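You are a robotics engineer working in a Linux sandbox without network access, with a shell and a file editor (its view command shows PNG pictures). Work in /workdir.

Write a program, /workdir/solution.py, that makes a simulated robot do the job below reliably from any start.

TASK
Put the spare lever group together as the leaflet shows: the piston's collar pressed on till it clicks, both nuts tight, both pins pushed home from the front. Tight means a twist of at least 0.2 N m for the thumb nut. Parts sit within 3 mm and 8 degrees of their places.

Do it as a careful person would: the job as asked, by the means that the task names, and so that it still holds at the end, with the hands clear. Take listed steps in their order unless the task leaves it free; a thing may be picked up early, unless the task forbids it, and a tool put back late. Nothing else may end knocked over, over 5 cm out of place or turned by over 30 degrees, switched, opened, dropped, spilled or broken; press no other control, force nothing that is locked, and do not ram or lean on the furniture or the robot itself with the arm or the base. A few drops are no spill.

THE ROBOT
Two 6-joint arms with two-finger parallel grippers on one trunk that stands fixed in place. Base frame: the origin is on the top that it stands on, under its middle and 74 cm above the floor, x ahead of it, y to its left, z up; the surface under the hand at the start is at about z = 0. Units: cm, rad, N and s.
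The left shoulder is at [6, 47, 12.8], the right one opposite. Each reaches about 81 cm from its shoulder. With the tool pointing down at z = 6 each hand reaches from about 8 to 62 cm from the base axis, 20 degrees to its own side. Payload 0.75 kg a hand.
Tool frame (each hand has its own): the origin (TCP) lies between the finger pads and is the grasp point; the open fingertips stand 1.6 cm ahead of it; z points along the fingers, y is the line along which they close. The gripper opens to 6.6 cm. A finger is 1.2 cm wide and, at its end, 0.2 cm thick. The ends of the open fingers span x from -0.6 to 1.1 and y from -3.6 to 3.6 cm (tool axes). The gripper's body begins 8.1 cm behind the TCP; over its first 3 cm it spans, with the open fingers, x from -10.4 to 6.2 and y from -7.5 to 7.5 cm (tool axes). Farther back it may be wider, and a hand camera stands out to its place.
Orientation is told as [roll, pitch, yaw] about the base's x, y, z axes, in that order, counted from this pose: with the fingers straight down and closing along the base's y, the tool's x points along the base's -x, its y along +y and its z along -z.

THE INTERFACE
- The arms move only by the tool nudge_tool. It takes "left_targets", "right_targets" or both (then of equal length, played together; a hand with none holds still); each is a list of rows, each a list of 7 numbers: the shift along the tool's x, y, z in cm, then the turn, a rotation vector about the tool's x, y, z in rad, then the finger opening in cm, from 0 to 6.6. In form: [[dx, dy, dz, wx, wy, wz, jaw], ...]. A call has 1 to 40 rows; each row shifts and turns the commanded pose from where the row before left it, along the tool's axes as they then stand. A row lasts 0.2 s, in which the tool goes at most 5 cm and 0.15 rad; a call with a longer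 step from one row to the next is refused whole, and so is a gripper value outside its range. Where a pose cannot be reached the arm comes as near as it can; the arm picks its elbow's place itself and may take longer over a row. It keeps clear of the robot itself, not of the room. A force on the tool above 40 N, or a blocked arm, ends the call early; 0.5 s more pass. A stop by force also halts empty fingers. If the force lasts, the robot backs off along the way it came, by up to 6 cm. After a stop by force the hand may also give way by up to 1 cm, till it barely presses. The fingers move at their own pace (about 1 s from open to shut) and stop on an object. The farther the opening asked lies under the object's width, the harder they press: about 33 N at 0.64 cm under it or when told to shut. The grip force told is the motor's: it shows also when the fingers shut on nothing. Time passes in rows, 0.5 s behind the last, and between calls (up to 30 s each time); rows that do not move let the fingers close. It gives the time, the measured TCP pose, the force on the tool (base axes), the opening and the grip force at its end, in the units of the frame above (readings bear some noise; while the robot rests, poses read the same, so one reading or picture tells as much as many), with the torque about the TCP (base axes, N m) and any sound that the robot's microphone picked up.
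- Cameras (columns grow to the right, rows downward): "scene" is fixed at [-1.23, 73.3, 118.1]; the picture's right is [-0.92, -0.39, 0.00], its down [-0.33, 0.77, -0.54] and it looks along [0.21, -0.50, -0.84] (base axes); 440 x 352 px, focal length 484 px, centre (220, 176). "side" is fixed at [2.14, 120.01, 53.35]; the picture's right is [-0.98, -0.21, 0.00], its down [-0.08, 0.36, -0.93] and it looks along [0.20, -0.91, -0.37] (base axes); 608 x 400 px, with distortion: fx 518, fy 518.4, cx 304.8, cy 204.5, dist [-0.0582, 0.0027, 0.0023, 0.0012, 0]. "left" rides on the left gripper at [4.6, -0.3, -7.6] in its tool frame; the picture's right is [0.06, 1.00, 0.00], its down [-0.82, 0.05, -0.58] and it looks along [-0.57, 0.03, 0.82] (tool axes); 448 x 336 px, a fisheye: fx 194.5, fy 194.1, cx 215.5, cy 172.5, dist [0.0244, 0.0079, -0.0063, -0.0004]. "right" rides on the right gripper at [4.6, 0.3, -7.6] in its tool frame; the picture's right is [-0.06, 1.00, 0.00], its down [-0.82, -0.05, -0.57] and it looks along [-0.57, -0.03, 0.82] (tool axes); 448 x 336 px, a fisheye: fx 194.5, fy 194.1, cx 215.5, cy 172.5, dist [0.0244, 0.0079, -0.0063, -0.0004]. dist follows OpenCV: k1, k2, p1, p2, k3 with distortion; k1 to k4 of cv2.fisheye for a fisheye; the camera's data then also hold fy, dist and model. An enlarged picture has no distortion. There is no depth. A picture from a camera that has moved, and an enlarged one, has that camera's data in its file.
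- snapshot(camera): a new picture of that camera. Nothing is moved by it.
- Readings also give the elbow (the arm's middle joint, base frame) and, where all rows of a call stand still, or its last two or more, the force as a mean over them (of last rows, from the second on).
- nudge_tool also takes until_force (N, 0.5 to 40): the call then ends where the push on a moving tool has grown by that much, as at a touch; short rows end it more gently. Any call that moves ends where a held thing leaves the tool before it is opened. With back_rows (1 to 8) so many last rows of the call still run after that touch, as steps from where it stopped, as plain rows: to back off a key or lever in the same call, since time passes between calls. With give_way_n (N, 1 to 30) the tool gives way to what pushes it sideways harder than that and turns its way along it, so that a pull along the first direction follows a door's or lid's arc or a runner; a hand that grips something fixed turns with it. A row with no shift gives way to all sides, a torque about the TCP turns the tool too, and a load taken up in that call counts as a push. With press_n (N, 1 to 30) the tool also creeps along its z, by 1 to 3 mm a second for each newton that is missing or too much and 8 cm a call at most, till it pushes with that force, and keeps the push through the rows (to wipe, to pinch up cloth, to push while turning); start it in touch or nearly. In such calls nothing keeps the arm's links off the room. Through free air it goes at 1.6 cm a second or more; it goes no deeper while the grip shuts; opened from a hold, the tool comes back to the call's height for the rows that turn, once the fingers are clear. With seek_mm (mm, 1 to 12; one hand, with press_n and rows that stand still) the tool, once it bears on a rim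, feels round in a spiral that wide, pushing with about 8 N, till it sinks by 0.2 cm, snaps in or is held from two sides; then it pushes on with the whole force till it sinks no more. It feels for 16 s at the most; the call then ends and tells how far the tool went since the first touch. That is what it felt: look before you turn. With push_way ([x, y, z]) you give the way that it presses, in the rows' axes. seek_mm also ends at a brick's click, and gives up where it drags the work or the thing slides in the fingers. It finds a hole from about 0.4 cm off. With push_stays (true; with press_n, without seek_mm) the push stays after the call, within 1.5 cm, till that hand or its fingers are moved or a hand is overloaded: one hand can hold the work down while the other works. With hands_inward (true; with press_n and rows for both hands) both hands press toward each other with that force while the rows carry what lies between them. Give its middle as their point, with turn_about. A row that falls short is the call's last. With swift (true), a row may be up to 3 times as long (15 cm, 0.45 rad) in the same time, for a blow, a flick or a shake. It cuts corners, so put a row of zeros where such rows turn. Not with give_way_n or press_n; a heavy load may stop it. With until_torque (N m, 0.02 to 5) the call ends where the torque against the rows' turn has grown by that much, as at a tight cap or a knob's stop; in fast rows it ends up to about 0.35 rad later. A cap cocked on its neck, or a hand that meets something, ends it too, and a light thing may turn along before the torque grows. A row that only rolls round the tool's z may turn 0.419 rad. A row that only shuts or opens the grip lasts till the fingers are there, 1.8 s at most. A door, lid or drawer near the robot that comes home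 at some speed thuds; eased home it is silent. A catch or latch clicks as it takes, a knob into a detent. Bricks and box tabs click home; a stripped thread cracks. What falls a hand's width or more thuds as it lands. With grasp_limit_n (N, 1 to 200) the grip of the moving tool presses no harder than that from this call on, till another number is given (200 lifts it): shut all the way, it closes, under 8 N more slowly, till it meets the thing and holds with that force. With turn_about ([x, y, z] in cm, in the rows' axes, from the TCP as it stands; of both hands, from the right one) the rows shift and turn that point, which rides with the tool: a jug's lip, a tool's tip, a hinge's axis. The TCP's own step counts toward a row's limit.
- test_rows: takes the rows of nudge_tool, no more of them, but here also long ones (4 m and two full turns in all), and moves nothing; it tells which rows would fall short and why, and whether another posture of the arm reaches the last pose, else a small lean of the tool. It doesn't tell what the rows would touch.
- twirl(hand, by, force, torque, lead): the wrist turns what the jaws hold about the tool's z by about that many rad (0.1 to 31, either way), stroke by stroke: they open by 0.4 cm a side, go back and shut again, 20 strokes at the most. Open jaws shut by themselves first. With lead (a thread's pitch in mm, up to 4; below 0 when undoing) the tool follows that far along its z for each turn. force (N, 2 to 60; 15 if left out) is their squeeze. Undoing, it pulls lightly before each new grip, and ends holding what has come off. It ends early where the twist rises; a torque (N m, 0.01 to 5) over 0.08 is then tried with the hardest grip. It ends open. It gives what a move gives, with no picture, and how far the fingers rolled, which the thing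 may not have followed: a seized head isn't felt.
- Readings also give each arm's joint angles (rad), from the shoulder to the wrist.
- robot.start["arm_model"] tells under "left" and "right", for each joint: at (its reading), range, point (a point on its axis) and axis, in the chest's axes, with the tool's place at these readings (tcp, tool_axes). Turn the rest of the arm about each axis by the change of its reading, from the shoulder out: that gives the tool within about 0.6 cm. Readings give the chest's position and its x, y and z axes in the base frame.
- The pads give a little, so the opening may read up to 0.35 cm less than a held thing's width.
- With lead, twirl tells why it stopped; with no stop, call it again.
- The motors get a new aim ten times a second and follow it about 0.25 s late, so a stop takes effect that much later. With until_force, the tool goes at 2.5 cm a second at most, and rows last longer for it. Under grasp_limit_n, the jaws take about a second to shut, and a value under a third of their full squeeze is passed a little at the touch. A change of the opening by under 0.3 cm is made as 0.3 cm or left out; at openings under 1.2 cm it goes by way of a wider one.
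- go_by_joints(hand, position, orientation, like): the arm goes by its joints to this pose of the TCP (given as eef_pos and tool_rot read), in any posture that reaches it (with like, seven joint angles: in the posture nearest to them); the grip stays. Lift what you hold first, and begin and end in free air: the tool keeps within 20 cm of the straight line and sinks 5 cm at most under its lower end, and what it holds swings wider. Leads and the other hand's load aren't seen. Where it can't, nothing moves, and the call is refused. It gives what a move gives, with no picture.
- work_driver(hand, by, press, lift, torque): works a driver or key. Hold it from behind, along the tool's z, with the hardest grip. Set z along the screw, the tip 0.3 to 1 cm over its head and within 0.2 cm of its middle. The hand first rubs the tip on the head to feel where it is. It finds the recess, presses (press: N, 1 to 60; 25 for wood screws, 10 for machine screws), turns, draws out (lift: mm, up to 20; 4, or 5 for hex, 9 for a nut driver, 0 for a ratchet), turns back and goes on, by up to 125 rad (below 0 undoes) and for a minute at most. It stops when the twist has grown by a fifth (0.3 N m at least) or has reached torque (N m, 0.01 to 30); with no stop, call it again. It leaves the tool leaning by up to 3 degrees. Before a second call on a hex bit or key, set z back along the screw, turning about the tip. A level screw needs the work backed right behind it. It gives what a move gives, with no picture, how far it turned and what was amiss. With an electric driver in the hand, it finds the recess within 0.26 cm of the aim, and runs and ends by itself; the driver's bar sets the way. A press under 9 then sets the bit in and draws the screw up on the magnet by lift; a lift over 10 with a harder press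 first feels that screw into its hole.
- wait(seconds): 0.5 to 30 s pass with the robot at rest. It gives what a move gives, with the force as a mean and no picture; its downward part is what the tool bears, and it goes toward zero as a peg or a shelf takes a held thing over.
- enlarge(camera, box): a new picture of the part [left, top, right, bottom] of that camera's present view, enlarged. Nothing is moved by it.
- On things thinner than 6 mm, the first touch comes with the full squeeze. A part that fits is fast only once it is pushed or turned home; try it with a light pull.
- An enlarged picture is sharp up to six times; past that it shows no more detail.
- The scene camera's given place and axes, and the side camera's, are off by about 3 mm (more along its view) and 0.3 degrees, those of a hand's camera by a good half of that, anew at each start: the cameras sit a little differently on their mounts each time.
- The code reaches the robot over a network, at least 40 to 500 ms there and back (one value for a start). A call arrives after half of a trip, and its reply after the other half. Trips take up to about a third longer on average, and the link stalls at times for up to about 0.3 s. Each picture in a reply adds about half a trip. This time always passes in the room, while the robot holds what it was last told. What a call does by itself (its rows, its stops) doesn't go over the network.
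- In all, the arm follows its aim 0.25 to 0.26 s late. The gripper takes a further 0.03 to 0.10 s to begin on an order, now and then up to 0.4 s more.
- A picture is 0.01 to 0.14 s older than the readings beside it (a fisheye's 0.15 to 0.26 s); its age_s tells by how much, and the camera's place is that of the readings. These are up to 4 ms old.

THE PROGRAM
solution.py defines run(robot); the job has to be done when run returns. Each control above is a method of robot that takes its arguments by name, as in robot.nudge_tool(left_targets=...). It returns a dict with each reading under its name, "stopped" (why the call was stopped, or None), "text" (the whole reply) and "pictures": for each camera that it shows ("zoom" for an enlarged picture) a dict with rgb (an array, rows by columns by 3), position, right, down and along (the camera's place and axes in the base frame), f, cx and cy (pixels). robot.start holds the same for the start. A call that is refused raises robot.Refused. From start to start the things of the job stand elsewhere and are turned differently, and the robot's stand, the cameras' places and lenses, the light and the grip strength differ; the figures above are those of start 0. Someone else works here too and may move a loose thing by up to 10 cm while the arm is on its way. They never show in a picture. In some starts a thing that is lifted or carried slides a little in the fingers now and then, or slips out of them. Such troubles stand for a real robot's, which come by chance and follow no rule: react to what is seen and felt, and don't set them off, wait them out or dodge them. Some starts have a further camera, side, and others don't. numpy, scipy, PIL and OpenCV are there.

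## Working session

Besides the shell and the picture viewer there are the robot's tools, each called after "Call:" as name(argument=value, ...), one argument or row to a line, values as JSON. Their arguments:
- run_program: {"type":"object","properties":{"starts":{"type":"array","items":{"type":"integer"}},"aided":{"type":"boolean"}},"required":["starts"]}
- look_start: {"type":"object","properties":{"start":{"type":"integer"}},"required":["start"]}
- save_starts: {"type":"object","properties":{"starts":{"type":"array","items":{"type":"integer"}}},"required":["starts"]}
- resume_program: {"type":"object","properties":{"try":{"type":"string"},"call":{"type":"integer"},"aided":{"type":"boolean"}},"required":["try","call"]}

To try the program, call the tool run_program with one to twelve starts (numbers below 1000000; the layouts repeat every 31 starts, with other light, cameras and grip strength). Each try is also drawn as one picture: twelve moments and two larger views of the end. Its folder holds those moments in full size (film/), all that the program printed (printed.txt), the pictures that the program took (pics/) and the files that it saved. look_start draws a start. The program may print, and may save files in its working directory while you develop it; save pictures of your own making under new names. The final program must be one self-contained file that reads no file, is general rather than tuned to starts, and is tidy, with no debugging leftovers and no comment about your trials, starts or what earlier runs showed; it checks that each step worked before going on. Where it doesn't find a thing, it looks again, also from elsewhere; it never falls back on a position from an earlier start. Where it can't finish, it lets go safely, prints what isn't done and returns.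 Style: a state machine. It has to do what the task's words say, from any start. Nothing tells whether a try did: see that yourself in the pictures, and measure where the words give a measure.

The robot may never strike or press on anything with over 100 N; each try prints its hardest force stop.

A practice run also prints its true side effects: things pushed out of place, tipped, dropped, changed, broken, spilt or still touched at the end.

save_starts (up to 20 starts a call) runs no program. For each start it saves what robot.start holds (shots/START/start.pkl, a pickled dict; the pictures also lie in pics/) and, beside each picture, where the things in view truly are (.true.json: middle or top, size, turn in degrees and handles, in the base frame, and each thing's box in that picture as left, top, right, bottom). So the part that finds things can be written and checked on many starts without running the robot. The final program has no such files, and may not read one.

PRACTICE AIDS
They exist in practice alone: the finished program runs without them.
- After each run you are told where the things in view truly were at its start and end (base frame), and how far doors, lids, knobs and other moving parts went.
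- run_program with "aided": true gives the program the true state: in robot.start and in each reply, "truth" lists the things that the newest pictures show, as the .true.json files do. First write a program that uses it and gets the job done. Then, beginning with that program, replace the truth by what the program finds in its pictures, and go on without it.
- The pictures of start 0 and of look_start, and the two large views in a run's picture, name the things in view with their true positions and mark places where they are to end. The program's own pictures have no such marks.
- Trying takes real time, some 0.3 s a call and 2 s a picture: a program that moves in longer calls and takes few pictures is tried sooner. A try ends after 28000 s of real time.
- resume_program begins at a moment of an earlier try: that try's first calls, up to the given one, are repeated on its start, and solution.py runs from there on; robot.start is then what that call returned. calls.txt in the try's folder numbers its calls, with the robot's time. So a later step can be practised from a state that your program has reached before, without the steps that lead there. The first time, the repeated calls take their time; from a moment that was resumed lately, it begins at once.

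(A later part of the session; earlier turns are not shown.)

```bash
cd /workdir; cat src/e_belief.py src/f_arms.py src/g_plan.py
```

```text
# ---------------------------------------------------------------- what is believed about poses

def spread(across, up, tilt, turn):
    """A pose's covariance from the standard deviations of its shifts and turns."""
    return np.diag([across, across, up, tilt, tilt, turn]) ** 2


def lever_to(point, origin):
    """Takes a shift and a turn about `origin` to the shift of `point` and that turn."""
    A = np.eye(6)
    A[:3, 3:] = -skew(point - origin)
    return A


def in_axes(R):
    return np.kron(np.eye(2), R)


class Belief:
    """One Kalman filter over the arms' joint offsets, the cameras' mounts and the poses of the things."""

    def __init__(self):
        self.members, self.cov = [], np.zeros((0, 0))

    def enrol(self, member):
        self.members.append(member)
        self.cov = np.pad(self.cov, (0, 6))
        return slice(len(self.cov) - 6, len(self.cov))

    def restart(self, member, cov):
        self.cov[member.slot] = self.cov[:, member.slot] = 0
        self.loosen(member, cov)

    def loosen(self, member, cov):
        self.cov[member.slot, member.slot] += cov

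    def expect(self, camera, thing, size):
        """The thing's pose in the camera's axes, the covariance of that, and its slopes by the filter's state."""
        C, M = camera.world(), thing.world()
        slopes = in_axes(C[:3, :3].T) @ (thing.slopes(M[:3, 3]) - camera.slopes(M[:3, 3]))
        guess = inv(C) @ M
        wobble = lever_to(guess[:3, 3], np.zeros(3))
        noise = wobble @ spread(0.015, 0.015, 0.001, 0.001) @ wobble.T + np.diag([0.02] * 3 + [0.025 / size] * 3) ** 2
        return guess, slopes @ self.cov @ slopes.T + noise, slopes

    def learn(self, expected, fit):
        """Take in a fit that was made with the expected pose and its covariance as the prior."""
        guess, cov, slopes = expected
        gain = self.cov @ slopes.T
        step = gain @ np.linalg.solve(cov, gap(guess, fit.pose))
        self.cov -= gain @ np.linalg.solve(np.eye(6) + fit.info @ cov, fit.info) @ gain.T
        self.cov = (self.cov + self.cov.T) / 2
        for member in self.members:
            member.correct(step[member.slot])


class Node:
    """Something with an uncertain pose in its holder's frame, or in the base frame if it has no holder."""

    def __init__(self, belief, pose, cov, holder=None):
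        self.belief, self.slot = belief, belief.enrol(self)
        self.put(pose, cov, holder)

    def put(self, pose, cov, holder=None):
        self.pose, self.holder = pose, holder
        self.belief.restart(self, cov)

    def world(self):
        return self.holder.world() @ self.pose if self.holder else self.pose

    def slopes(self, point):
        """How a point that rides on this node shifts and turns for a step of the filter's state."""
        slopes = self.holder.slopes(point) if self.holder else np.zeros((6, len(self.belief.cov)))
        axes = self.holder.world()[:3, :3] if self.holder else EYE
        slopes[:, self.slot] += lever_to(point, self.world()[:3, 3]) @ in_axes(axes)
        return slopes

    def correct(self, step):
        self.pose = nudged(self.pose, step)


class Thing(Node):
    """A part, lost until it is put somewhere; `berth` is the place that it has to be drawn out of, if any."""

    def __init__(self, belief, kind):
        super().__init__(belief, np.eye(4), np.zeros((6, 6)))
        self.kind, self.found, self.placed_once = kind, False, False

    def put(self, pose, cov, holder=None, berth=None):
        super().put(pose, cov, holder)
        self.found, self.placed_once, self.berth = True, True, berth

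    @property
    def lost(self):
        return not self.found or isinstance(self.holder, Thing) and self.holder.lost

    def body(self):
        return seal_body(self.holder.width) if self.kind is SEAL and isinstance(self.holder, Arm) else self.kind.body

    def points(self):
        return carry(self.world(), self.kind.points)

    def middle(self):
        return carry(self.world(), self.kind.middle)

    def solids(self):
        return posed(self.world(), self.kind.solids)


class Camera(Node):
    """A camera, fixed or on a hand; `lens` is its picture from the start."""

    def __init__(self, belief, name, data, arm=None):
        self.name, self.lens, self.table_hue = name, Picture(data), None
        self.told = inv(arm.world()) @ self.lens.pose if arm else self.lens.pose
        super().__init__(belief, self.told, spread(0.17, 0.17, 0.003, 0.003) if arm else spread(0.4, 0.5, 0.006, 0.006), arm)


# ---------------------------------------------------------------- the arms

UPPER_ARM, ELBOW_SET, FOREARM, HAND = 30.585, 0.1961, 30.0, 19.97
JOINT_LOW = np.array([-2.9, -1.6, ELBOW_SET + 0.3, -2.9, 0.3, -2.93])
JOINT_HIGH = np.array([2.9, 1.15, 2.98, 2.9, 2.13, 2.93])


def arm_frames(shoulder, q):
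    """The tool's pose for these joint angles, with a point on each joint's axis and that axis."""
    waist = rot_z(q[0])
    forearm = waist @ rot_y(q[1] + q[2])
    elbow = shoulder + waist @ rot_y(q[1] + ELBOW_SET)[:, 2] * UPPER_ARM
    wrist = elbow + forearm[:, 2] * FOREARM
    rolled = forearm @ rot_z(q[3])
    R = rolled @ rot_y(q[4]) @ rot_z(q[5])
    return (frame(R, wrist + R[:, 2] * HAND), [shoulder, shoulder, elbow, wrist, wrist, wrist],
            [UP, waist[:, 1], waist[:, 1], forearm[:, 2], rolled[:, 1], R[:, 2]])


def arm_angles(shoulder, pose):
    """The joint angles for a pose, with the elbow up and the wrist bent forward; out of reach, the arm is straight."""
    x, y, z = pose[:3, 3] - pose[:3, 2] * HAND - shoulder
    c = (x * x + y * y + z * z - UPPER_ARM ** 2 - FOREARM ** 2) / (2 * UPPER_ARM * FOREARM)
    bend = math.acos(min(1.0, max(-1.0, c)))
    waist = math.atan2(y, x)
    rise = math.atan2(math.hypot(x, y), z) - math.atan2(FOREARM * math.sin(bend), UPPER_ARM + FOREARM * math.cos(bend))
    N = (rot_z(waist) @ rot_y(rise + bend)).T @ pose[:3, :3]
    return np.array([waist, rise - ELBOW_SET, bend + ELBOW_SET, math.atan2(N[1, 2], N[0, 2]),
                     math.acos(min(1.0, max(-1.0, N[2, 2]))), math.atan2(N[2, 1], -N[2, 0])])


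class Arm:
    """An arm whose joints stand off their readings by `offsets`, and trail their `aim` by the friction `band`."""

    USUAL_BAND = np.radians([0.14, 0.9, 0.43, 0.13, 0.25, 0.16])
    USUAL_SAG = np.radians([0.2, 0.4, 0.4, 0.2, 0.3, 0.2])

    def __init__(self, name, start, belief):
        self.name, self.belief = name, belief
        self.shoulder = np.round(start["chest position"], 1) + start["arm_model"][name]["point"][1]
        self.offsets, self.slot = np.zeros(6), belief.enrol(self)
        belief.restart(self, np.diag([0.02, 0.015, 0.02, 0.045, 0.035, 0.035]) ** 2)
        self.jaw, self.held, self.grip_width, self.lane = JAW_MAX, None, 0.0, UP
        self.read(start)
        self.band, self.drag_cov = self.USUAL_BAND.copy(), np.zeros((12, 12))
        self.drag_cov[6:, 6:] = np.outer(self.band, self.band) * (np.eye(6) + 1) * 0.2 ** 2
        self.forget_aim()
        self.camera = Camera(belief, name, start["pictures"][name], self)
        self.fingers = Node(belief, np.eye(4), spread(0.03, 0.03, 0.004, 0.004), self)

    def read(self, reply):
        roll, pitch, yaw = reply[self.name + "_tool_rot"]
        self.read_pose(frame(rot_z(yaw) @ rot_y(pitch) @ rot_x(roll) @ DOWNWARD, reply[self.name + "_eef_pos"]))
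        self.width = reply[self.name + "_width"]
        self.force = np.array(reply.get(self.name + "_mean force", reply[self.name + "_wrist_force"]))
        self.moment = np.array(reply[self.name + "_moment"])

    def read_pose(self, pose):
        self.reading = arm_angles(self.shoulder, pose)

    @property
    def q(self):
        return self.reading + self.offsets

    def pose_at(self, q):
        return arm_frames(self.shoulder, q)[0]

    def world(self):
        return self.pose_at(self.q)

    def slopes(self, point):
        slopes = np.zeros((6, len(self.belief.cov)))
        _, points, axes = arm_frames(self.shoulder, self.q)
        slopes[:, self.slot] = np.vstack([np.cross(axes, point - np.array(points)).T, np.transpose(axes)])
        return slopes

    def correct(self, step):
        self.offsets = self.offsets + step

    def reach(self, pose, slack=0.0):
        """The joint angles for a true pose, or None if they would come near a limit."""
        q = arm_angles(self.shoulder, pose)
        reading = q - self.offsets
        fine = (reading > JOINT_LOW - slack).all() and (reading < JOINT_HIGH + slack).all()
        return q if fine and q[2] > ELBOW_SET + 0.01 else None

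    def outline_at(self, q, width):
        """Points on the fingers, on the rest of the hand and along the arm's middle line, in the base frame."""
        pose, points, _ = arm_frames(self.shoulder, q)
        links = np.vstack([np.linspace(points[1], points[2], 7)[4:], np.linspace(points[2], points[3], 9)])
        return carry(pose, finger_points(width)), carry(pose, PALM_SKIN), links

    def solids(self):
        pose, points, _ = arm_frames(self.shoulder, self.q)
        solids = posed(pose, PALM + [block(-2.9, 2.5, -6.1, 6.1, -7.7, 1.6)])
        for a, b in ((points[1], points[2]), (points[2], points[3])):
            solids.append(column(5.0, -4.0, norm(b - a) + 3.0, at=frame(turn_onto(UP, unit(b - a)), a)))
        return solids

    def jacobian(self, point):
        return self.slopes(point)[:, self.slot]

    def forget_aim(self):
        """After a move that the robot ended itself, the aim is only known to lie within the band."""
        self.aim, self.way = self.reading.copy(), np.zeros(6)
        self.drag_cov[:6] = self.drag_cov[:, :6] = 0
        self.drag_cov[:6, :6] = np.diag(self.band ** 2)

    def doubt_aim(self, degrees):
        self.drag_cov[:6, :6] += np.diag(np.radians(degrees) ** 2)

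    def rows_through(self, postures, speed):
        """Rows along straight lines in joint space, with the aim of each joint that moves led by its friction."""
        here = self.reading
        aims = [self.pose_at(self.aim)]
        for q in postures:
            change = q - self.offsets - here
            self.way = np.sign(change) * (np.abs(change) > 3e-4)
            lead = self.way * self.band
            for count in itertools.count(max(1, int(np.abs(change).max() / 0.14))):
                t = np.arange(1, count + 1) / count
                t = t if count < 4 or len(postures) > 4 else t - 0.1 * np.sin(2 * math.pi * t)
                leg = [self.pose_at(here + change * s + lead) for s in t]
                steps = [gap(a, b) for a, b in zip(aims[-1:] + leg, leg)]
                if all(norm(s[:3]) < max(speed, 4.5 * (i == 0)) and norm(s[3:]) < 0.14 for i, s in enumerate(steps)) \
                        or count > 400:
                    break
            aims, here = aims + leg, here + change
            self.aim = here + lead
        return rows_between(aims)

    def rows_to_rest(self):
        """A row that takes the friction's lead out of the aim, so that the joints do not creep on."""
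        led, self.aim = self.aim, self.reading.copy()
        return rows_between([self.pose_at(led), self.pose_at(self.aim)])

    def scatter(self):
        """The covariance by which the joints' aim differs from call to call."""
        back = np.linalg.inv(self.jacobian(self.world()[:3, 3]))
        return back @ spread(0.06, 0.06, 0.002, 0.002) @ back.T

    def book(self, far, free):
        """Learn from where the joints came to rest: each one that was driven trails its aim by its band."""
        scatter = self.scatter()
        self.drag_cov[:6, :6] += scatter * (0.08 if free else 0.4) + far * np.diag(self.USUAL_SAG ** 2)
        self.drag_cov[6:, 6:] += far * np.diag(0.12 * self.USUAL_BAND) ** 2
        driven = self.way != 0
        if driven.any():
            H = np.c_[np.eye(6), -np.diag(self.way)][driven]
            gain = self.drag_cov @ H.T @ np.linalg.inv(H @ self.drag_cov @ H.T + scatter[driven][:, driven])
            step = gain @ (self.reading - self.aim + self.way * self.band)[driven]
            self.drag_cov -= gain @ H @ self.drag_cov
            self.aim = self.aim + step[:6]
            self.band = np.clip(self.band + step[6:] * free, 0.4 * self.USUAL_BAND, 1.9 * self.USUAL_BAND)

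    def step_toward(self, goal, point, way, along):
        """The posture that brings `point` surest onto its goal; friction holds the joints that are not driven.

        `along` is the error along `way` that is as bad as half a millimetre across it.
        """
        here = self.world()
        spot = carry(here, point)
        weights = np.zeros((6, 6))
        weights[:3, :3] = (EYE - np.outer(way, way)) / 0.05 + np.outer(way, way) / along
        weights[3:, 3:] = EYE / 0.009
        slopes = weights @ self.jacobian(spot)
        wanted = weights @ np.r_[carry(goal, point) - spot, gap(here, goal)[3:]]
        scatter = self.scatter()
        shaken = np.clip(1 - 0.6 * self.band / np.sqrt(np.diag(scatter)), 0, 1)
        options = []
        for used in itertools.product((False, True), repeat=6):
            used, change = np.array(used), np.zeros(6)
            change[used] = np.linalg.lstsq(slopes[:, used], wanted, rcond=None)[0]
            H = slopes @ (np.c_[np.eye(6), -np.diag(np.sign(change))] * used[:, None])
            S = slopes * np.where(used, 1, shaken)
            doubt = np.trace(H @ self.drag_cov @ H.T + S @ scatter @ S.T)
            options.append((norm(slopes @ change - wanted) ** 2 + doubt, change))
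        return self.q + min(options, key=lambda o: o[0])[1]


def rows_between(poses):
    """The rows that take the tool from the first pose through the others."""
    steps = [inv(a) @ b for a, b in zip(poses, poses[1:])]
    return [[*map(float, s[:3, 3]), *map(float, rotvec(s[:3, :3]))] for s in steps]
# ---------------------------------------------------------------- grips

class Grip:
    """The tool's pose in a part's frame, the part's width there, and how much this grip is to be avoided."""

    def __init__(self, pose, width, cost):
        self.pose, self.width, self.cost = pose, width, cost


def pinch(point, width, lean, azimuth=0.0, depth=0.0, cost=0.0, at=np.eye(4), ends=PINCH):
    """A grip from above, leaning about the line along which the fingers close; their ends go `depth` past `point`."""
    R = rot_z(azimuth) @ DOWNWARD @ rot_y(math.radians(lean))
    return Grip(at @ frame(R, point + R @ (depth * UP - ends)), width, cost)


ON_ROLL_AXIS = PINCH * (0, 0, 1)


def grips_for(kind):
    def upright(z, width, leans=(0, 8, -8, 16, -16, 24, -24, 32, -32, -40), x=0.0, y=0.0, cost=0.0, depth=0.0, **more):
        return [pinch((x, y, z + (0 if depth else 0.45 * abs(math.sin(math.radians(lean))))), width, lean, depth=depth,
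                      cost=cost + (lean / 30) ** 2, **more) for lean in leans]

    if kind is LINER:
        return upright(6.25, 6.0, depth=1.1)
    if kind is PISTON:
        return upright(11.45, 0.8) + [g for a in range(12) for g in upright(9.6, 1.6, azimuth=a * math.pi / 12, cost=0.6)]
    if kind in (SEAL, SPACER):
        return upright(0.25, 2 * kind.high[0])
    if kind is COLLAR:
        return upright(0.7, 2.7)
    if kind is NUT:
        return upright(0.6, 2.6, ends=ON_ROLL_AXIS)
    if kind is COVER:
        return [g for y in np.arange(-3.5, 3.6, 0.5) for g in upright(
            0.25, 5.8, range(-45, 36, 5), y=y, azimuth=math.pi / 2, cost=(y / 2) ** 2)]
    if kind is LEVER:
        return [g for a in (0, math.pi) for g in upright(-0.3, 1.68, x=1.7, azimuth=a)]
    return [pinch((0, 0, 0.95), 1.38, sign * lean, depth=0.35, cost=((lean - 50) / 40) ** 2, at=frame(rot_x(math.pi)))
            for lean in (75, 65, 55, 45, 30, 15) for sign in (1, -1)]


def turns_of(kind, count=24):
    """The turns about its z that leave a part as it is."""
    return [flat(0, 0, 0, a) for a in np.linspace(0, 2 * math.pi, kind.symmetry or count, endpoint=False)]


# ---------------------------------------------------------------- postures and ways

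FINGER_ROOM = np.tile(np.minimum(0.25 * (PINCH[2] - FINGER_SKIN[:, 2]), 1.2) + 0.1, 2)
LINK_RADIUS, FREE_AIR, TRAVEL_HEIGHT = 4.5, 1.8, 17.5
NO_LOAD = np.zeros((0, 3))
BETWEEN_FINGERS = PINCH - np.outer(np.arange(0, 8, 1.5), UP)


def posture_cost(q):
    """Low for postures far from the joints' limits, with the forearm little rolled."""
    near = np.minimum(q - JOINT_LOW, JOINT_HIGH - q) / (0.3, 0.2, 0.35, 0.3, 0.3, 0.4)
    return float((np.maximum(1 - near, 0) ** 2).sum() + 0.03 * q[5] ** 2 + 0.2 * q[3] ** 2)


def link_clearance(arm, links, room):
    away = np.linalg.norm(links[:, :2] - arm.shoulder[:2], axis=1) > 18
    return room.distance(links[away], 10.0).min() - LINK_RADIUS if away.any() else 5.0


def elbow_room(arm, q, width, room, own=None):
    """The least share of the room that each part of the hand would like; `own` is the thing between the fingers."""
    fingers, palm, links = arm.outline_at(q, width)
    shares = [(room.distance(fingers, 2.0) / FINGER_ROOM).min(), room.distance(palm, 3.0).min() / 2.5,
              link_clearance(arm, links, room) / 2.5]
    return min(shares + ([own.distance(palm, 1.5).min() / 1.0] if own else []))


def clearance(arm, q, width, room, load):
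    fingers, palm, links = arm.outline_at(q, width)
    points = np.vstack([fingers[::3], palm, carry(arm.pose_at(q), np.vstack([load, BETWEEN_FINGERS]))])
    return min(room.distance(points).min(), link_clearance(arm, links, room) + 1.0)


def leaned_into_reach(arm, tool, pivot):
    """The posture for a pose, with the hand leaning toward the shoulder about `pivot` if it has to."""
    axis = unit(np.cross(pivot - arm.shoulder, UP))
    for lean in np.radians(np.arange(0, 36, 1.5)):
        q = arm.reach(shift(*pivot) @ frame(rot(axis * lean)) @ shift(*-pivot) @ tool)
        if q is not None:
            return q
    return None


def way_out(arm, tool, back, width, room, load=NO_LOAD, rise=0.0):
    """Postures from a pose out into free air: straight by `back`, then up by `rise` at least. None if there is no way."""
    way = [arm.reach(shift(*back * t) @ tool, 0.06) for t in np.linspace(0, 1, int(norm(back) / 1.5) + 2)]
    if any(q is None for q in way):
        return None
    tool = shift(*back) @ tool
    hanging = carry(tool, np.vstack([load, PINCH]))
    pivot = np.r_[carry(tool, PINCH)[:2], hanging[:, 2].min()]
    for height in np.arange(1.5, 26, 1.5):
        q = leaned_into_reach(arm, shift(z=height) @ tool, pivot + UP * height)
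        if q is None or elbow_room(arm, q, width, room) < 0.15:
            return None
        way.append(q)
        if height >= rise and clearance(arm, q, width, room, load) >= FREE_AIR:
            return way
    return None


class Stand:
    """How an arm stands to hold a part at some pose: the part's turn, the way out from there, and the cost."""

    def __init__(self, turn, way, cost):
        self.turn, self.way, self.cost = turn, way, cost


def best_stand(arm, pose, kind, grip, back, width, room, loaded, limit=9.0, turns=None):
    """The best way to hold a part of this kind at `pose` with this grip, or None."""
    options = []
    for turn in turns or turns_of(kind):
        q = arm.reach(pose @ turn @ grip.pose)
        if q is not None and arm.reach(shift(*back) @ pose @ turn @ grip.pose) is not None:
            options.append((posture_cost(q), q, turn))
    own = Room(posed(pose, kind.solids), table=False)
    load = carry(inv(grip.pose), kind.points) if loaded else NO_LOAD
    rated = []
    for cost, q, turn in sorted(options, key=lambda o: o[0]):
        if cost < min([limit] + [r[0] + 0.3 for r in rated]):
            share = elbow_room(arm, q, width, room, own)
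            if share > 0.25:
                rated.append((cost + 4 * max(0.0, 1 - share) ** 2, turn))
    for cost, turn in sorted(rated, key=lambda r: r[0])[:4]:
        way = cost < limit and way_out(arm, pose @ turn @ grip.pose, back, width, room, load)
        if way:
            return Stand(turn, way, cost)
    return None


def lowest(arm, q, load):
    return carry(arm.pose_at(q), np.vstack([load, PINCH]))[:, 2].min()


def lifted(arm, q, load, height):
    """The posture with the hand straight above, leaning if it has to, and all that hangs above `height`."""
    tool, rise = arm.pose_at(q), height - lowest(arm, q, load)
    above = leaned_into_reach(arm, shift(z=rise) @ tool, carry(tool, PINCH) + UP * rise) if rise > 0 else q
    return swung_up(arm, q, load, height) if above is None or np.abs(above - q).max() > 1.0 else above


def swung_up(arm, q, load, height):
    """The posture with the arm swung up about the shoulder till all that hangs is above `height`."""
    q = q.copy()
    while lowest(arm, q, load) < height and q[1] > JOINT_LOW[1] + 0.3:
        q[1] -= 0.03
        q[4] = min(q[4] + 0.03, max(q[4], JOINT_HIGH[4] - 0.05))
        if q[1] + q[2] > 2.2:
            q[2] -= 0.03
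            q[4] = min(q[4] + 0.03, JOINT_HIGH[4] - 0.05)
    return q


def free_way(arm, postures, width, room, load):
    """Whether straight lines in joint space through these postures keep clear, by more away from the ends."""
    ends = [arm.pose_at(q)[:3, 3] for q in (postures[0], postures[-1])]
    spare = [min(FREE_AIR, clearance(arm, q, width, room, load)) - 0.4 for q in (postures[0], postures[-1])]
    for a, b in zip(postures, postures[1:]):
        count = int(np.abs((b - a) * (55, 55, 40, 20, 20, 12)).max() / 2.0) + 1
        for t in np.arange(1, count + 1) / count:
            q = a + (b - a) * t
            here = arm.pose_at(q)[:3, 3]
            wanted = min([3.0] + [s + 0.2 * norm(here - end) for s, end in zip(spare, ends)])
            if clearance(arm, q, width, room, load) < wanted:
                return False
    return True


def route(arm, goal, width, room, load):
    """Postures that take the arm from where it is to `goal`, over the top of what stands on the table."""
    start = arm.q

    def detours():
        if norm(arm.pose_at(start)[:3, 3] - arm.pose_at(goal)[:3, 3]) < 7:
            yield []
        for pull, rise in itertools.product((0, 0.3, 0.6), (lifted, swung_up)):
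            for height in TRAVEL_HEIGHT + np.array([0, 3, 6, 11]):
                high = [rise(arm, q, load, height) for q in (start, goal)]
                drawn = [swung_up(arm, q + (0, -pull, pull, 0, 0, 0), load, height) for q in high if pull]
                yield [high[0], *(np.clip(q, JOINT_LOW, JOINT_HIGH) for q in drawn), high[1]]

    for stops in detours():
        postures = [start, *stops, goal]
        if free_way(arm, postures, width, room, load):
            return [b for a, b in zip(postures, postures[1:]) if np.abs(b - a).max() > 1e-6]
    return None
```

```bash
cd /workdir; cat src/h_moves.py src/h_views.py src/i_cell.py
```

```text
# ---------------------------------------------------------------- planning to move a part

class Place:
    """Where a part is to rest: a pose on `holder`, or on the table if there is none.

    The part comes along `axis` from `back` cm away and is let go `drop` cm before it is there.
    `gates` are the distances on that way at which it meets an opening.
    """

    def __init__(self, holder, pose, back, drop=0.05, gates=(), axis=UP):
        self.holder, self.pose, self.back, self.drop, self.gates, self.axis = holder, pose, back, drop, gates, axis

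    def way(self):
        return self.holder.world()[:3, :3] @ self.axis if self.holder else self.axis

    def world(self, distance=0.0):
        return shift(*self.way() * distance) @ (self.holder.world() @ self.pose if self.holder else self.pose)


class Move:
    """An arm and a grip for a part, with how the arm stands to take it and to leave it."""

    def __init__(self, arm, grip, place, take, leave):
        self.arm, self.grip, self.place, self.take, self.leave = arm, grip, place, take, leave
        self.cost = grip.cost + take.cost + leave.cost


def wide_for(grip):
    return min(grip.width + 1.4, JAW_MAX)


def loose_for(grip):
    return min(grip.width + 0.7, JAW_MAX)


def way_off(kind, pose, grip, berth):
    """The straight way by which a part is taken up; the open fingers come by it too."""
    if berth:
        return berth.way() * max(1.0, float((berth.world(berth.back) - pose)[:3, 3] @ berth.way()))
    ends = carry(pose @ grip.pose, PINCH)[2]
    return UP * max(1.0, carry(pose, kind.points)[:, 2].max() - ends + 0.7)


def stand_to_take(arm, kind, pose, grip, room, berth, limit):
    return best_stand(arm, pose, kind, grip, way_off(kind, pose, grip, berth), wide_for(grip), room, True, limit)


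def stand_to_leave(arm, kind, place, grip, room, limit=9.0):
    back = place.way() * (place.back - place.drop)
    return best_stand(arm, place.world(place.drop), kind, grip, back, loose_for(grip), room, True, limit)


def best_move(kind, pose, berth, place, rooms, limit=9.0):
    """The best way for one of the arms in `rooms` to bring a part from `pose` to its place; None if there is none."""
    best = None
    for grip in sorted(grips_for(kind), key=lambda g: g.cost):
        for arm, room in rooms.items():
            left = (best.cost if best else limit) - grip.cost
            leave = left > 0 and stand_to_leave(arm, kind, place, grip, room, left)
            take = leave and stand_to_take(arm, kind, pose, grip, room, berth, left - leave.cost)
            if take:
                best = Move(arm, grip, place, take, leave)
    return best


def free_spots(kind, room, toward):
    """Places on the table with room round them, the roomiest and nearest to `toward` first."""
    lying = LYING.get(kind, np.eye(4))
    yaws = np.arange(8) * math.pi / 4 if kind in (PIN, LEVER) else np.arange(4) * math.pi / 4 if kind.symmetry else [0.0]
    above = Room([], table=False)
    above.back, above.size, above.clutter = room.back, room.size, room.clutter
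    rated = []
    for x, y, yaw in itertools.product(np.arange(8, 48, 2.5), np.arange(-30, 31, 2.5), yaws):
        pose = flat(x, y, 0, yaw) @ lying
        free = above.distance(carry(pose, kind.points[::4]), 6.0).min()
        if free > 2.0:
            rated.append((0.08 * norm(pose[:2, 3] - toward) + 0.25 * (6.0 - free) ** 1.5, pose))
    return [Place(None, pose, 1.5) for _, pose in sorted(rated, key=lambda r: r[0])]


def first_move(thing, place, rooms):
    """The move that brings a thing to its place, or else to a spot on the table from which that can be done."""
    kind, pose = thing.kind, thing.world()
    best = best_move(kind, pose, thing.berth, place, rooms)
    cost = best.cost if best else math.inf
    if cost < 4.0:
        return best
    spots = free_spots(kind, next(iter(rooms.values())), np.array([18.0, 0.0]))
    tried = []
    for spot in spots:
        if len(tried) >= (4 if cost < math.inf else 24):
            break
        if all(norm(gap(spot.pose, other) * (1, 1, 1, 8, 8, 8)) > 6 for other in tried):
            tried.append(spot.pose)
            first = best_move(kind, pose, thing.berth, spot, rooms, min(9.0, cost - 2.5))
            second = first and best_move(kind, spot.pose, None, place, rooms, min(9.0, cost - 2.5 - first.cost))
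            if second:
                best, cost = first, first.cost + second.cost + 2.5
    return best


# ---------------------------------------------------------------- what stands out from the table

def grid(*ranges):
    return np.stack(np.meshgrid(*(np.arange(*r) for r in ranges), indexing="ij"), -1).astype(float)


WORK_AREA = grid((2, 56.1, 0.5), (-52, 52.1, 0.5), (0, 1)).reshape(-1, 3)


def hues(rgb):
    """How green, how warm and how bright each pixel is."""
    r, g, b = np.log(cv2.GaussianBlur(rgb.astype(np.float32), (0, 0), 0.6) + 3).transpose(2, 0, 1)
    return np.dstack([g - (r + b) / 2, r - b, g])


class View:
    """A picture, with the pixels that show the bare table, dark things, and anything but the robot."""

    def __init__(self, picture, camera, robot_solids):
        self.picture, self.camera = picture, camera
        self.reading = camera.holder and camera.holder.reading.copy()
        self.open = ~self.covered(robot_solids, 2)
        if camera.holder:
            tips = picture.project(carry(inv(camera.pose), [PINCH + (0, s * camera.holder.width / 2, 0) for s in (-1, 1)]))
            v, u = np.indices(self.open.shape)
            margin = 0.03 * picture.f[0]
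            between = (u > tips[0, 0] + margin) & (u < tips[1, 0] - margin) & (v < picture.centre[1] + 0.5 * picture.f[0])
            self.open &= between | (v < tips[:, 1].min() - margin)
        hue = hues(picture.rgb)
        if camera.table_hue is None:
            seen = self.sample(hue, WORK_AREA[::7])[self.sample(self.open, WORK_AREA[::7])]
            near = (seen[:, 0] > 0.07) & (seen[:, 0] < 0.25) & (seen[:, 1] < 0.8)
            for _ in range(3):
                camera.table_hue = np.median(seen[near], 0) if near.any() else None
                near = near.any() and (np.abs(seen - camera.table_hue) < (0.05, 0.12, 0.6)).all(1)
        off = hue - (9.0 if camera.table_hue is None else camera.table_hue)
        unlike = (off[..., 0] / 0.06) ** 2 + (off[..., 1] / 0.16) ** 2
        like = ((unlike < 0.5) & (np.abs(off[..., 2]) < 0.7)).astype(np.float32)
        shade = cv2.GaussianBlur(off[..., 2].astype(np.float32) * like, (0, 0), 9) / (cv2.GaussianBlur(like, (0, 0), 9) + 0.01)
        self.table = unlike + ((off[..., 2] - shade) / 0.42) ** 2 < 1
        self.dark = ~self.table & (off[..., 2] - shade < -0.1) & (off[..., 1] < 0.3 - 0.15 * np.minimum(off[..., 2], 0))

    def pose(self):
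        """Where the camera was, by what is known now."""
        arm = self.camera.holder
        return arm.pose_at(self.reading + arm.offsets) @ self.camera.pose if arm else self.camera.pose

    def sample(self, image, points):
        """The image's values at points of the base frame; zero for those outside the picture."""
        local = carry(inv(self.pose()), points)
        uv = self.picture.project(local)
        inside = self.picture.shows(uv, 1) & (local[..., 2] > 1)
        u, v = np.moveaxis(np.round(uv * inside[..., None]).astype(int), -1, 0)
        return image[v, u] * inside.reshape(inside.shape + (1,) * (image.ndim - 2))

    def covered(self, solids, margin):
        """The pixels that these solids cover."""
        image, back = np.zeros(self.picture.rgb.shape[:2], np.uint8), inv(self.pose())
        for solid in solids:
            points = carry(back, solid_skin(solid, 3.0))
            uv = self.picture.project(points[points[:, 2] > 0.2 * np.linalg.norm(points, axis=1)])
            if len(uv) > 2:
                cv2.fillConvexPoly(image, cv2.convexHull(np.round(uv).astype(np.int32)), 1)
        return cv2.dilate(image, np.ones((2 * margin + 1,) * 2)) > 0

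    def marks(self, kind):
        """The pixels that may show a part of this kind."""
        if kind in (SEAL, NUT):
            return self.dark
        return ~self.table & ~self.dark if kind is SPACER else ~self.table

    def lacks(self, thing):
        """Whether the bare table shows where a thing is believed to stand."""
        points = thing.points()
        seen = self.sample(self.open, points)
        bare = self.sample(cv2.erode(self.table.astype(np.uint8), np.ones((3, 3))) > 0, points)
        return seen.mean() > 0.5 and bare[seen].mean() > (0.15 if thing.kind in (HEAD, BOARD) else 0.5)

    def likely_poses(self, kind, rest, spots, taken, count):
        """Poses at which a thing in its pose of `rest` is all marked, with little that is marked round its foot."""
        marks, usable = self.marks(kind), self.open & ~taken
        wide = cv2.dilate(marks.astype(np.uint8), np.ones((3, 3))) > 0
        body = carry(rest, kind.points)
        inner = body[np.random.default_rng(0).permutation(len(body))[:60]]
        foot = body[body[:, 2] < body[:, 2].min() + 1.3] * (1, 1, 0)
        ways = np.array([rot_z(a)[:, 0] for a in np.arange(24) * math.pi / 12])
        rim = np.array([foot[r > r.max() - 0.02].mean(0) for r in ways @ foot.T]) + ways
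        upright = rest[2, 2] > 0.99
        span = 0.0 if upright and kind.symmetry != 1 and kind is not COVER else math.pi * (1 if kind is COVER else 2)
        spots = spots[::1 if kind.radius < 10 else 3]
        spots = spots[self.sample(wide & usable, spots + inner[np.argmin(np.linalg.norm(inner, axis=1))])]
        eye, rated = self.pose()[:3, 3], []
        for yaw in np.arange(0, span + 0.01, 1.1 / min(kind.radius, 11.0)):
            R, here = rot_z(yaw).T, spots
            for point in inner[:12] @ R:
                here = here[~self.sample(self.open & ~wide, here + point)]
            here = here[self.sample(usable, here[:, None] + inner[:12] @ R).mean(1) > 0.6]
            sight = eye - here
            facing = -(sight @ (ways @ R).T) * body[:, 2].max() < sight[:, 2:]
            bare = (self.sample(usable & ~marks, here[:, None] + rim @ R) & facing).sum(1) / facing.sum(1)
            here, bare = here[bare > 0.35], bare[bare > 0.35]
            seen = self.sample(usable, here[:, None] + inner @ R)
            filled = (self.sample(wide, here[:, None] + inner @ R) & seen).sum(1) / (seen.sum(1) + 0.5)
            score = filled ** 4 * bare
            rated += [(score[i], flat(*here[i], yaw) @ rest) for i in np.argsort(-score)[:20 if span else 400]]
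        picked = []
        for score, pose in sorted(rated, key=lambda r: -r[0]):
            if len(picked) < count and score > 0.3 and all(
                    np.linalg.norm(carry(pose, inner) - carry(other, inner), axis=1).mean() > max(2.2, 0.4 * kind.radius)
                    for other in picked):
                picked.append(pose)
        return picked

    def overlap(self, kind, pose, others):
        """How well the marked pixels at and round a thing match its outline, from 0 to 1."""
        eye, body = self.pose()[:3, 3], carry(pose, kind.points)
        shadow = eye + (body - eye) * eye[2] / np.maximum(eye[2] - body[:, 2:], 5.0)
        pitch = max(0.15, np.ptp(shadow, axis=0).max() / 90)
        spots = grid(*((low - 1.5, high + 1.5, pitch) for low, high in zip(shadow.min(0)[:2], shadow.max(0))), (0, 1))[:, :, 0]
        local = carry(inv(pose), spots.reshape(-1, 3))
        inside = np.any([s.hides(carry(inv(pose), eye), local, 1.01) for s in kind.body], 0).reshape(spots.shape[:2])
        near = (ndimage.distance_transform_edt(~inside) * pitch < 1.3) & self.sample(self.open & ~others, spots)
        marked = self.sample(self.marks(kind), spots) & near
        return (inside & marked).sum() / max((inside & near | marked).sum(), 1)


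class Unsurveyed:
    """Before the table has been seen: anything on it may be this tall."""

    @staticmethod
    def distance(points):
        return outside(points[:, 2] - 19.0, 14.0 - points[:, 0])


class Clutter:
    """The things that are no part of the job, as the space that no view shows to be empty."""

    LOW, HIGH = np.array([4.0, -66.0, 0.0]), np.array([74.0, 66.0, 29.0])

    def __init__(self, views, known):
        cells = grid(*zip(self.LOW, self.HIGH))
        empty = np.zeros(cells.shape[:3], bool)
        for view in views:
            bare = ndimage.distance_transform_edt(view.table & view.open) / view.picture.f[0]
            empty |= view.sample(bare, cells) * np.linalg.norm(cells - view.pose()[:3, 3], axis=-1) > 0.6
        foreign = sum(view.sample(~view.table & view.open & ~view.covered(known, 3), cells[:, :, 0]) * 1 for view in views)
        apart = Room(known, table=False).distance(cells[:, :, 0].reshape(-1, 3)).reshape(foreign.shape) > 2.0
        foot = ndimage.binary_opening(~empty[:, :, 0] & (foreign >= 2) & apart, np.ones((2, 2)))
        standing = foot[:, :, None] & (np.cumsum(empty, 2) == 0)
        walls = ndimage.maximum_filter(ndimage.uniform_filter(foot * 1.0, 19, mode="nearest") > 0.88, 25)
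        towers = ndimage.binary_opening(standing[:, :, 9] & ~walls, np.ones((4, 4)))
        overhang = (ndimage.distance_transform_edt(~towers) < 5.5) & towers.any() & apart
        self.solid = standing | ~empty & overhang[:, :, None] & (cells[..., 2] > 8) & (cells[..., 2] < 21)
        self.field = ndimage.distance_transform_edt(~self.solid) - 0.5

    def distance(self, points):
        inside = np.clip(points, self.LOW, self.HIGH - 1)
        near = ndimage.map_coordinates(self.field, (inside - self.LOW).T, order=1)
        return np.maximum(near, np.hypot(np.maximum(near, 0), np.linalg.norm(points - inside, axis=1)) - 0.01)
# ---------------------------------------------------------------- the robot and its table

STILL = [0.0] * 6


class Trouble(Exception):
    """A step did not go as meant."""


class Cell:
    """The robot with what is known of the things before it: moving, looking and gripping."""

    def __init__(self, robot):
        self.robot, self.belief = robot, Belief()
        self.arms = [Arm(name, robot.start, self.belief) for name in ("left", "right")]
        self.fixed_cameras = [Camera(self.belief, name, data) for name, data in robot.start["pictures"].items()
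                              if name not in ("left", "right")]
        self.things, self.clutter, self.snapped = [], Unsurveyed, False

    def add(self, kind):
        self.things.append(Thing(self.belief, kind))
        return self.things[-1]

    def other(self, arm):
        return self.arms[arm is self.arms[0]]

    def stands(self):
        """The parts of the robot that stay where they are."""
        solids = [column(4.7, 0, 6), column(3.3, 6, 24)]
        for arm in self.arms:
            base = shift(*arm.shoulder[:2])
            solids += [column(10.5, 0, 0.9, at=base), column(6.5, 0, 8, at=base), column(5, 8, 18, at=base)]
        return solids

    def solids(self, without=()):
        return [s for t in self.things if not (t.lost or t in without) for s in t.solids()]

    def room(self, arm, without=(), alone=False):
        """All that the arm has to keep clear of; `alone` takes the other arm to be out of the way."""
        others = [] if alone else self.other(arm).solids()
        return Room(self.stands() + self.solids([*without, arm.held]) + others, self.clutter)

    # moving

    def note(self, reply):
        for arm in self.arms:
            arm.read(reply)
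        heard = " ".join(line for line in reply["text"].splitlines() if line.startswith("heard"))
        self.snapped |= "snap" in heard or "click" in heard
        return reply

    def attempt(self, arm, rows, **options):
        """Play rows, with the jaw as it is where they do not set it; tells why the robot stopped, if it did."""
        for first in range(0, len(rows), 40):
            reply = self.note(self.robot.nudge_tool(
                **{arm.name + "_targets": [(row + [arm.jaw])[:7] for row in rows[first:first + 40]]}, **options))
            if reply["stopped"]:
                arm.forget_aim()
                return reply["stopped"]
        return ""

    def play(self, arm, rows, **options):
        stopped = self.attempt(arm, rows, **options)
        if stopped:
            raise Trouble(f"the {arm.name} arm {stopped}")

    def drive(self, arm, postures, speed, free=True):
        """Move through postures at `speed` cm a row; unless the way is `free`, a shortfall is taken as a touch."""
        before = arm.q
        self.play(arm, arm.rows_through(postures, speed) + [STILL])
        far = np.abs(arm.q - before).max()
        if free or norm(gap(arm.world(), arm.pose_at(postures[-1]))[:3]) < 0.35:
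            arm.book(far, free)
        self.belief.loosen(arm, np.eye(6) * 1e-6 * min(1.0, far / 0.5 + 0.01))

    def load_of(self, arm):
        return carry(arm.held.pose, arm.held.kind.points) if arm.held else NO_LOAD

    def travel(self, arm, goal, on_top=None):
        """Go to a posture in free air; `on_top` is called before the way down."""
        postures = route(arm, goal, max(arm.width, arm.jaw), self.room(arm), self.load_of(arm))
        if postures is None:
            raise Trouble(f"no free way for the {arm.name} arm")
        if len(postures) > 1:
            self.drive(arm, postures[:-1], 3.2)
        if on_top:
            on_top(arm)
        if postures:
            self.drive(arm, postures[-1:], 2.5)

    def miss(self, arm, goal, point, way):
        """How far `point` (in the tool's frame) is off its goal across and along `way`, and the turn that is left."""
        here = arm.world()
        off = carry(goal, point) - carry(here, point)
        return norm(off - way * (off @ way)), float(off @ way), norm(gap(here, goal)[3:])

    def step(self, arm, goal, point, way, along, speed, free):
        q = arm.reach(goal, 0.1)
        if q is None:
            raise Trouble(f"out of the {arm.name} arm's reach")
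        if np.abs(q - arm.q).max() < 0.05:
            q = arm.step_toward(goal, point, way, along)
        self.drive(arm, [q], speed, free)

    def settle(self, arm, goal, point=PINCH, way=-UP, tolerance=0.08, slack=0.2, tries=5, speed=0.6):
        """Correct the tool's pose till `point` is within `tolerance` of its goal, and within `slack` along `way`."""
        for _ in range(tries):
            across, along, turn = self.miss(arm, goal, point, way)
            if across < tolerance and abs(along) < slack and turn < 0.012 + 0.05 * tolerance:
                break
            self.step(arm, goal, point, way, 0.6 * slack, speed, True)

    def ease(self, arm, goal, step, point=PINCH):
        """Go straight to a pose in corrected steps, unless something holds the tool back; tells how far is left."""
        first, last = arm.world() @ shift(*point), goal @ shift(*point)
        line = last[:3, 3] - first[:3, 3]
        way, count = unit(line), max(1, int(math.ceil(norm(line) / step - 0.2)))
        for done in range(1, count + 3):
            pose = blend(first, last, min(1.0, done / count)) @ shift(*-np.array(point))
            self.step(arm, pose, point, way, 0.07, 0.35, False)
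            short = self.miss(arm, pose, point, way)[1]
            if short > 0.45 or done >= count and short < 0.12:
                break
        return self.miss(arm, goal, point, way)[1]

    def shove(self, arm, way, distance):
        """Move the arm's aim straight on, whatever holds the tool; tells how far the tool went, or None if it was stopped."""
        before, aim = carry(arm.world(), PINCH), arm.pose_at(arm.aim + arm.offsets)
        goal = arm_angles(arm.shoulder, shift(*way * distance) @ aim) - arm.offsets
        rows = rows_between([arm.pose_at(q) for q in np.linspace(arm.aim, goal, int(abs(distance) / 0.2) + 2)])
        arm.aim = goal
        stopped = self.attempt(arm, rows + [STILL] * 3)
        return None if stopped else float((carry(arm.world(), PINCH) - before) @ way)

    def set_jaw(self, arm, width, rows=1, **options):
        arm.jaw = float(np.clip(width, 0, JAW_MAX))
        self.play(arm, [STILL] * rows, **options)

    # looking

    def picture(self, camera, points=None, least=90):
        """A new picture; enlarged round these points, if there are any."""
        if points is None:
            picture = Picture(self.robot.snapshot(camera=camera.name)["pictures"][camera.name])
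        else:
            lens = camera.lens
            uv = lens.project(carry(inv(camera.world()), points))
            low, high = uv.min(0) - 8, uv.max(0) + 8
            grow = np.maximum(least - (high - low), 0) / 2
            limits = ((lens.centre - (130, 170), lens.centre + (130, 110)) if lens.lens == "fisheye"
                      else ((0, 0), (lens.width, lens.height)))
            low = np.clip(low - grow, np.maximum(limits[0], 0), np.subtract(limits[1], least))
            high = np.clip(high + grow, low + least, limits[1])
            reply = self.robot.enlarge(camera=camera.name, box=[int(v) for v in (*low, *high)])
            picture = Picture(reply["pictures"]["zoom"])
        if camera.holder:
            camera.holder.read_pose(picture.pose @ inv(camera.told))
        return picture

    def view(self, camera, points=None):
        picture = self.picture(camera, points, 60)
        arms = [s for arm in self.arms if arm is not camera.holder for s in arm.solids()]
        return View(picture, camera, self.stands() + arms)

    def blockers(self, camera, thing):
        """What may hide a part of this thing from the camera, in the camera's axes."""
        back = inv(camera.world())
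        found = []
        if camera.holder:
            found.append((inv(camera.pose), finger_body(camera.holder.width)))
        aim = carry(back, thing.middle())
        for other in self.things:
            spot = carry(back, other.middle())
            apart = math.acos(np.clip(unit(aim) @ unit(spot), -1, 1))
            sizes = sum(math.asin(min(1.0, t.kind.radius / norm(p))) for t, p in ((thing, aim), (other, spot)))
            if other is not thing and not other.lost and apart < sizes + 0.05:
                found.append((back @ other.world(), other.body()))
        return found

    def measure(self, picture, camera, thing, least=0.36, starts=()):
        """Fit a thing to the picture near where it is believed to be, and learn from that; None if it isn't there."""
        expected, blockers = self.belief.expect(camera, thing, thing.kind.radius), self.blockers(camera, thing)
        fits = ([refine(picture, thing.body(), start, *expected[:2], blockers) for start in starts]
                or [locate(picture, thing.body(), *expected[:2], blockers)])
        fit = max(filter(None, fits), key=lambda f: f.score, default=None)
        if fit is None or fit.count < 20 or fit.score < least:
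            return None
        off = gap(expected[0], fit.pose)
        if off @ np.linalg.solve(expected[1], off) > 40:
            return None
        self.belief.learn(expected, fit)
        return fit

    def measure_fingers(self, arm):
        """Learn how the camera sits on the hand from where it sees the fingertips."""
        tips = carry(arm.world(), [(x, y * (arm.width / 2 + 1.5), z) for x, z in ((-1.5, 0), (1.5, 1.6)) for y in (1, -1)])
        picture = self.picture(arm.camera, tips)
        expected = self.belief.expect(arm.camera, arm.fingers, 4.0)
        fit = locate(picture, finger_body(arm.width), *expected[:2])
        if fit and fit.score > 0.55:
            self.belief.learn(expected, fit)
```

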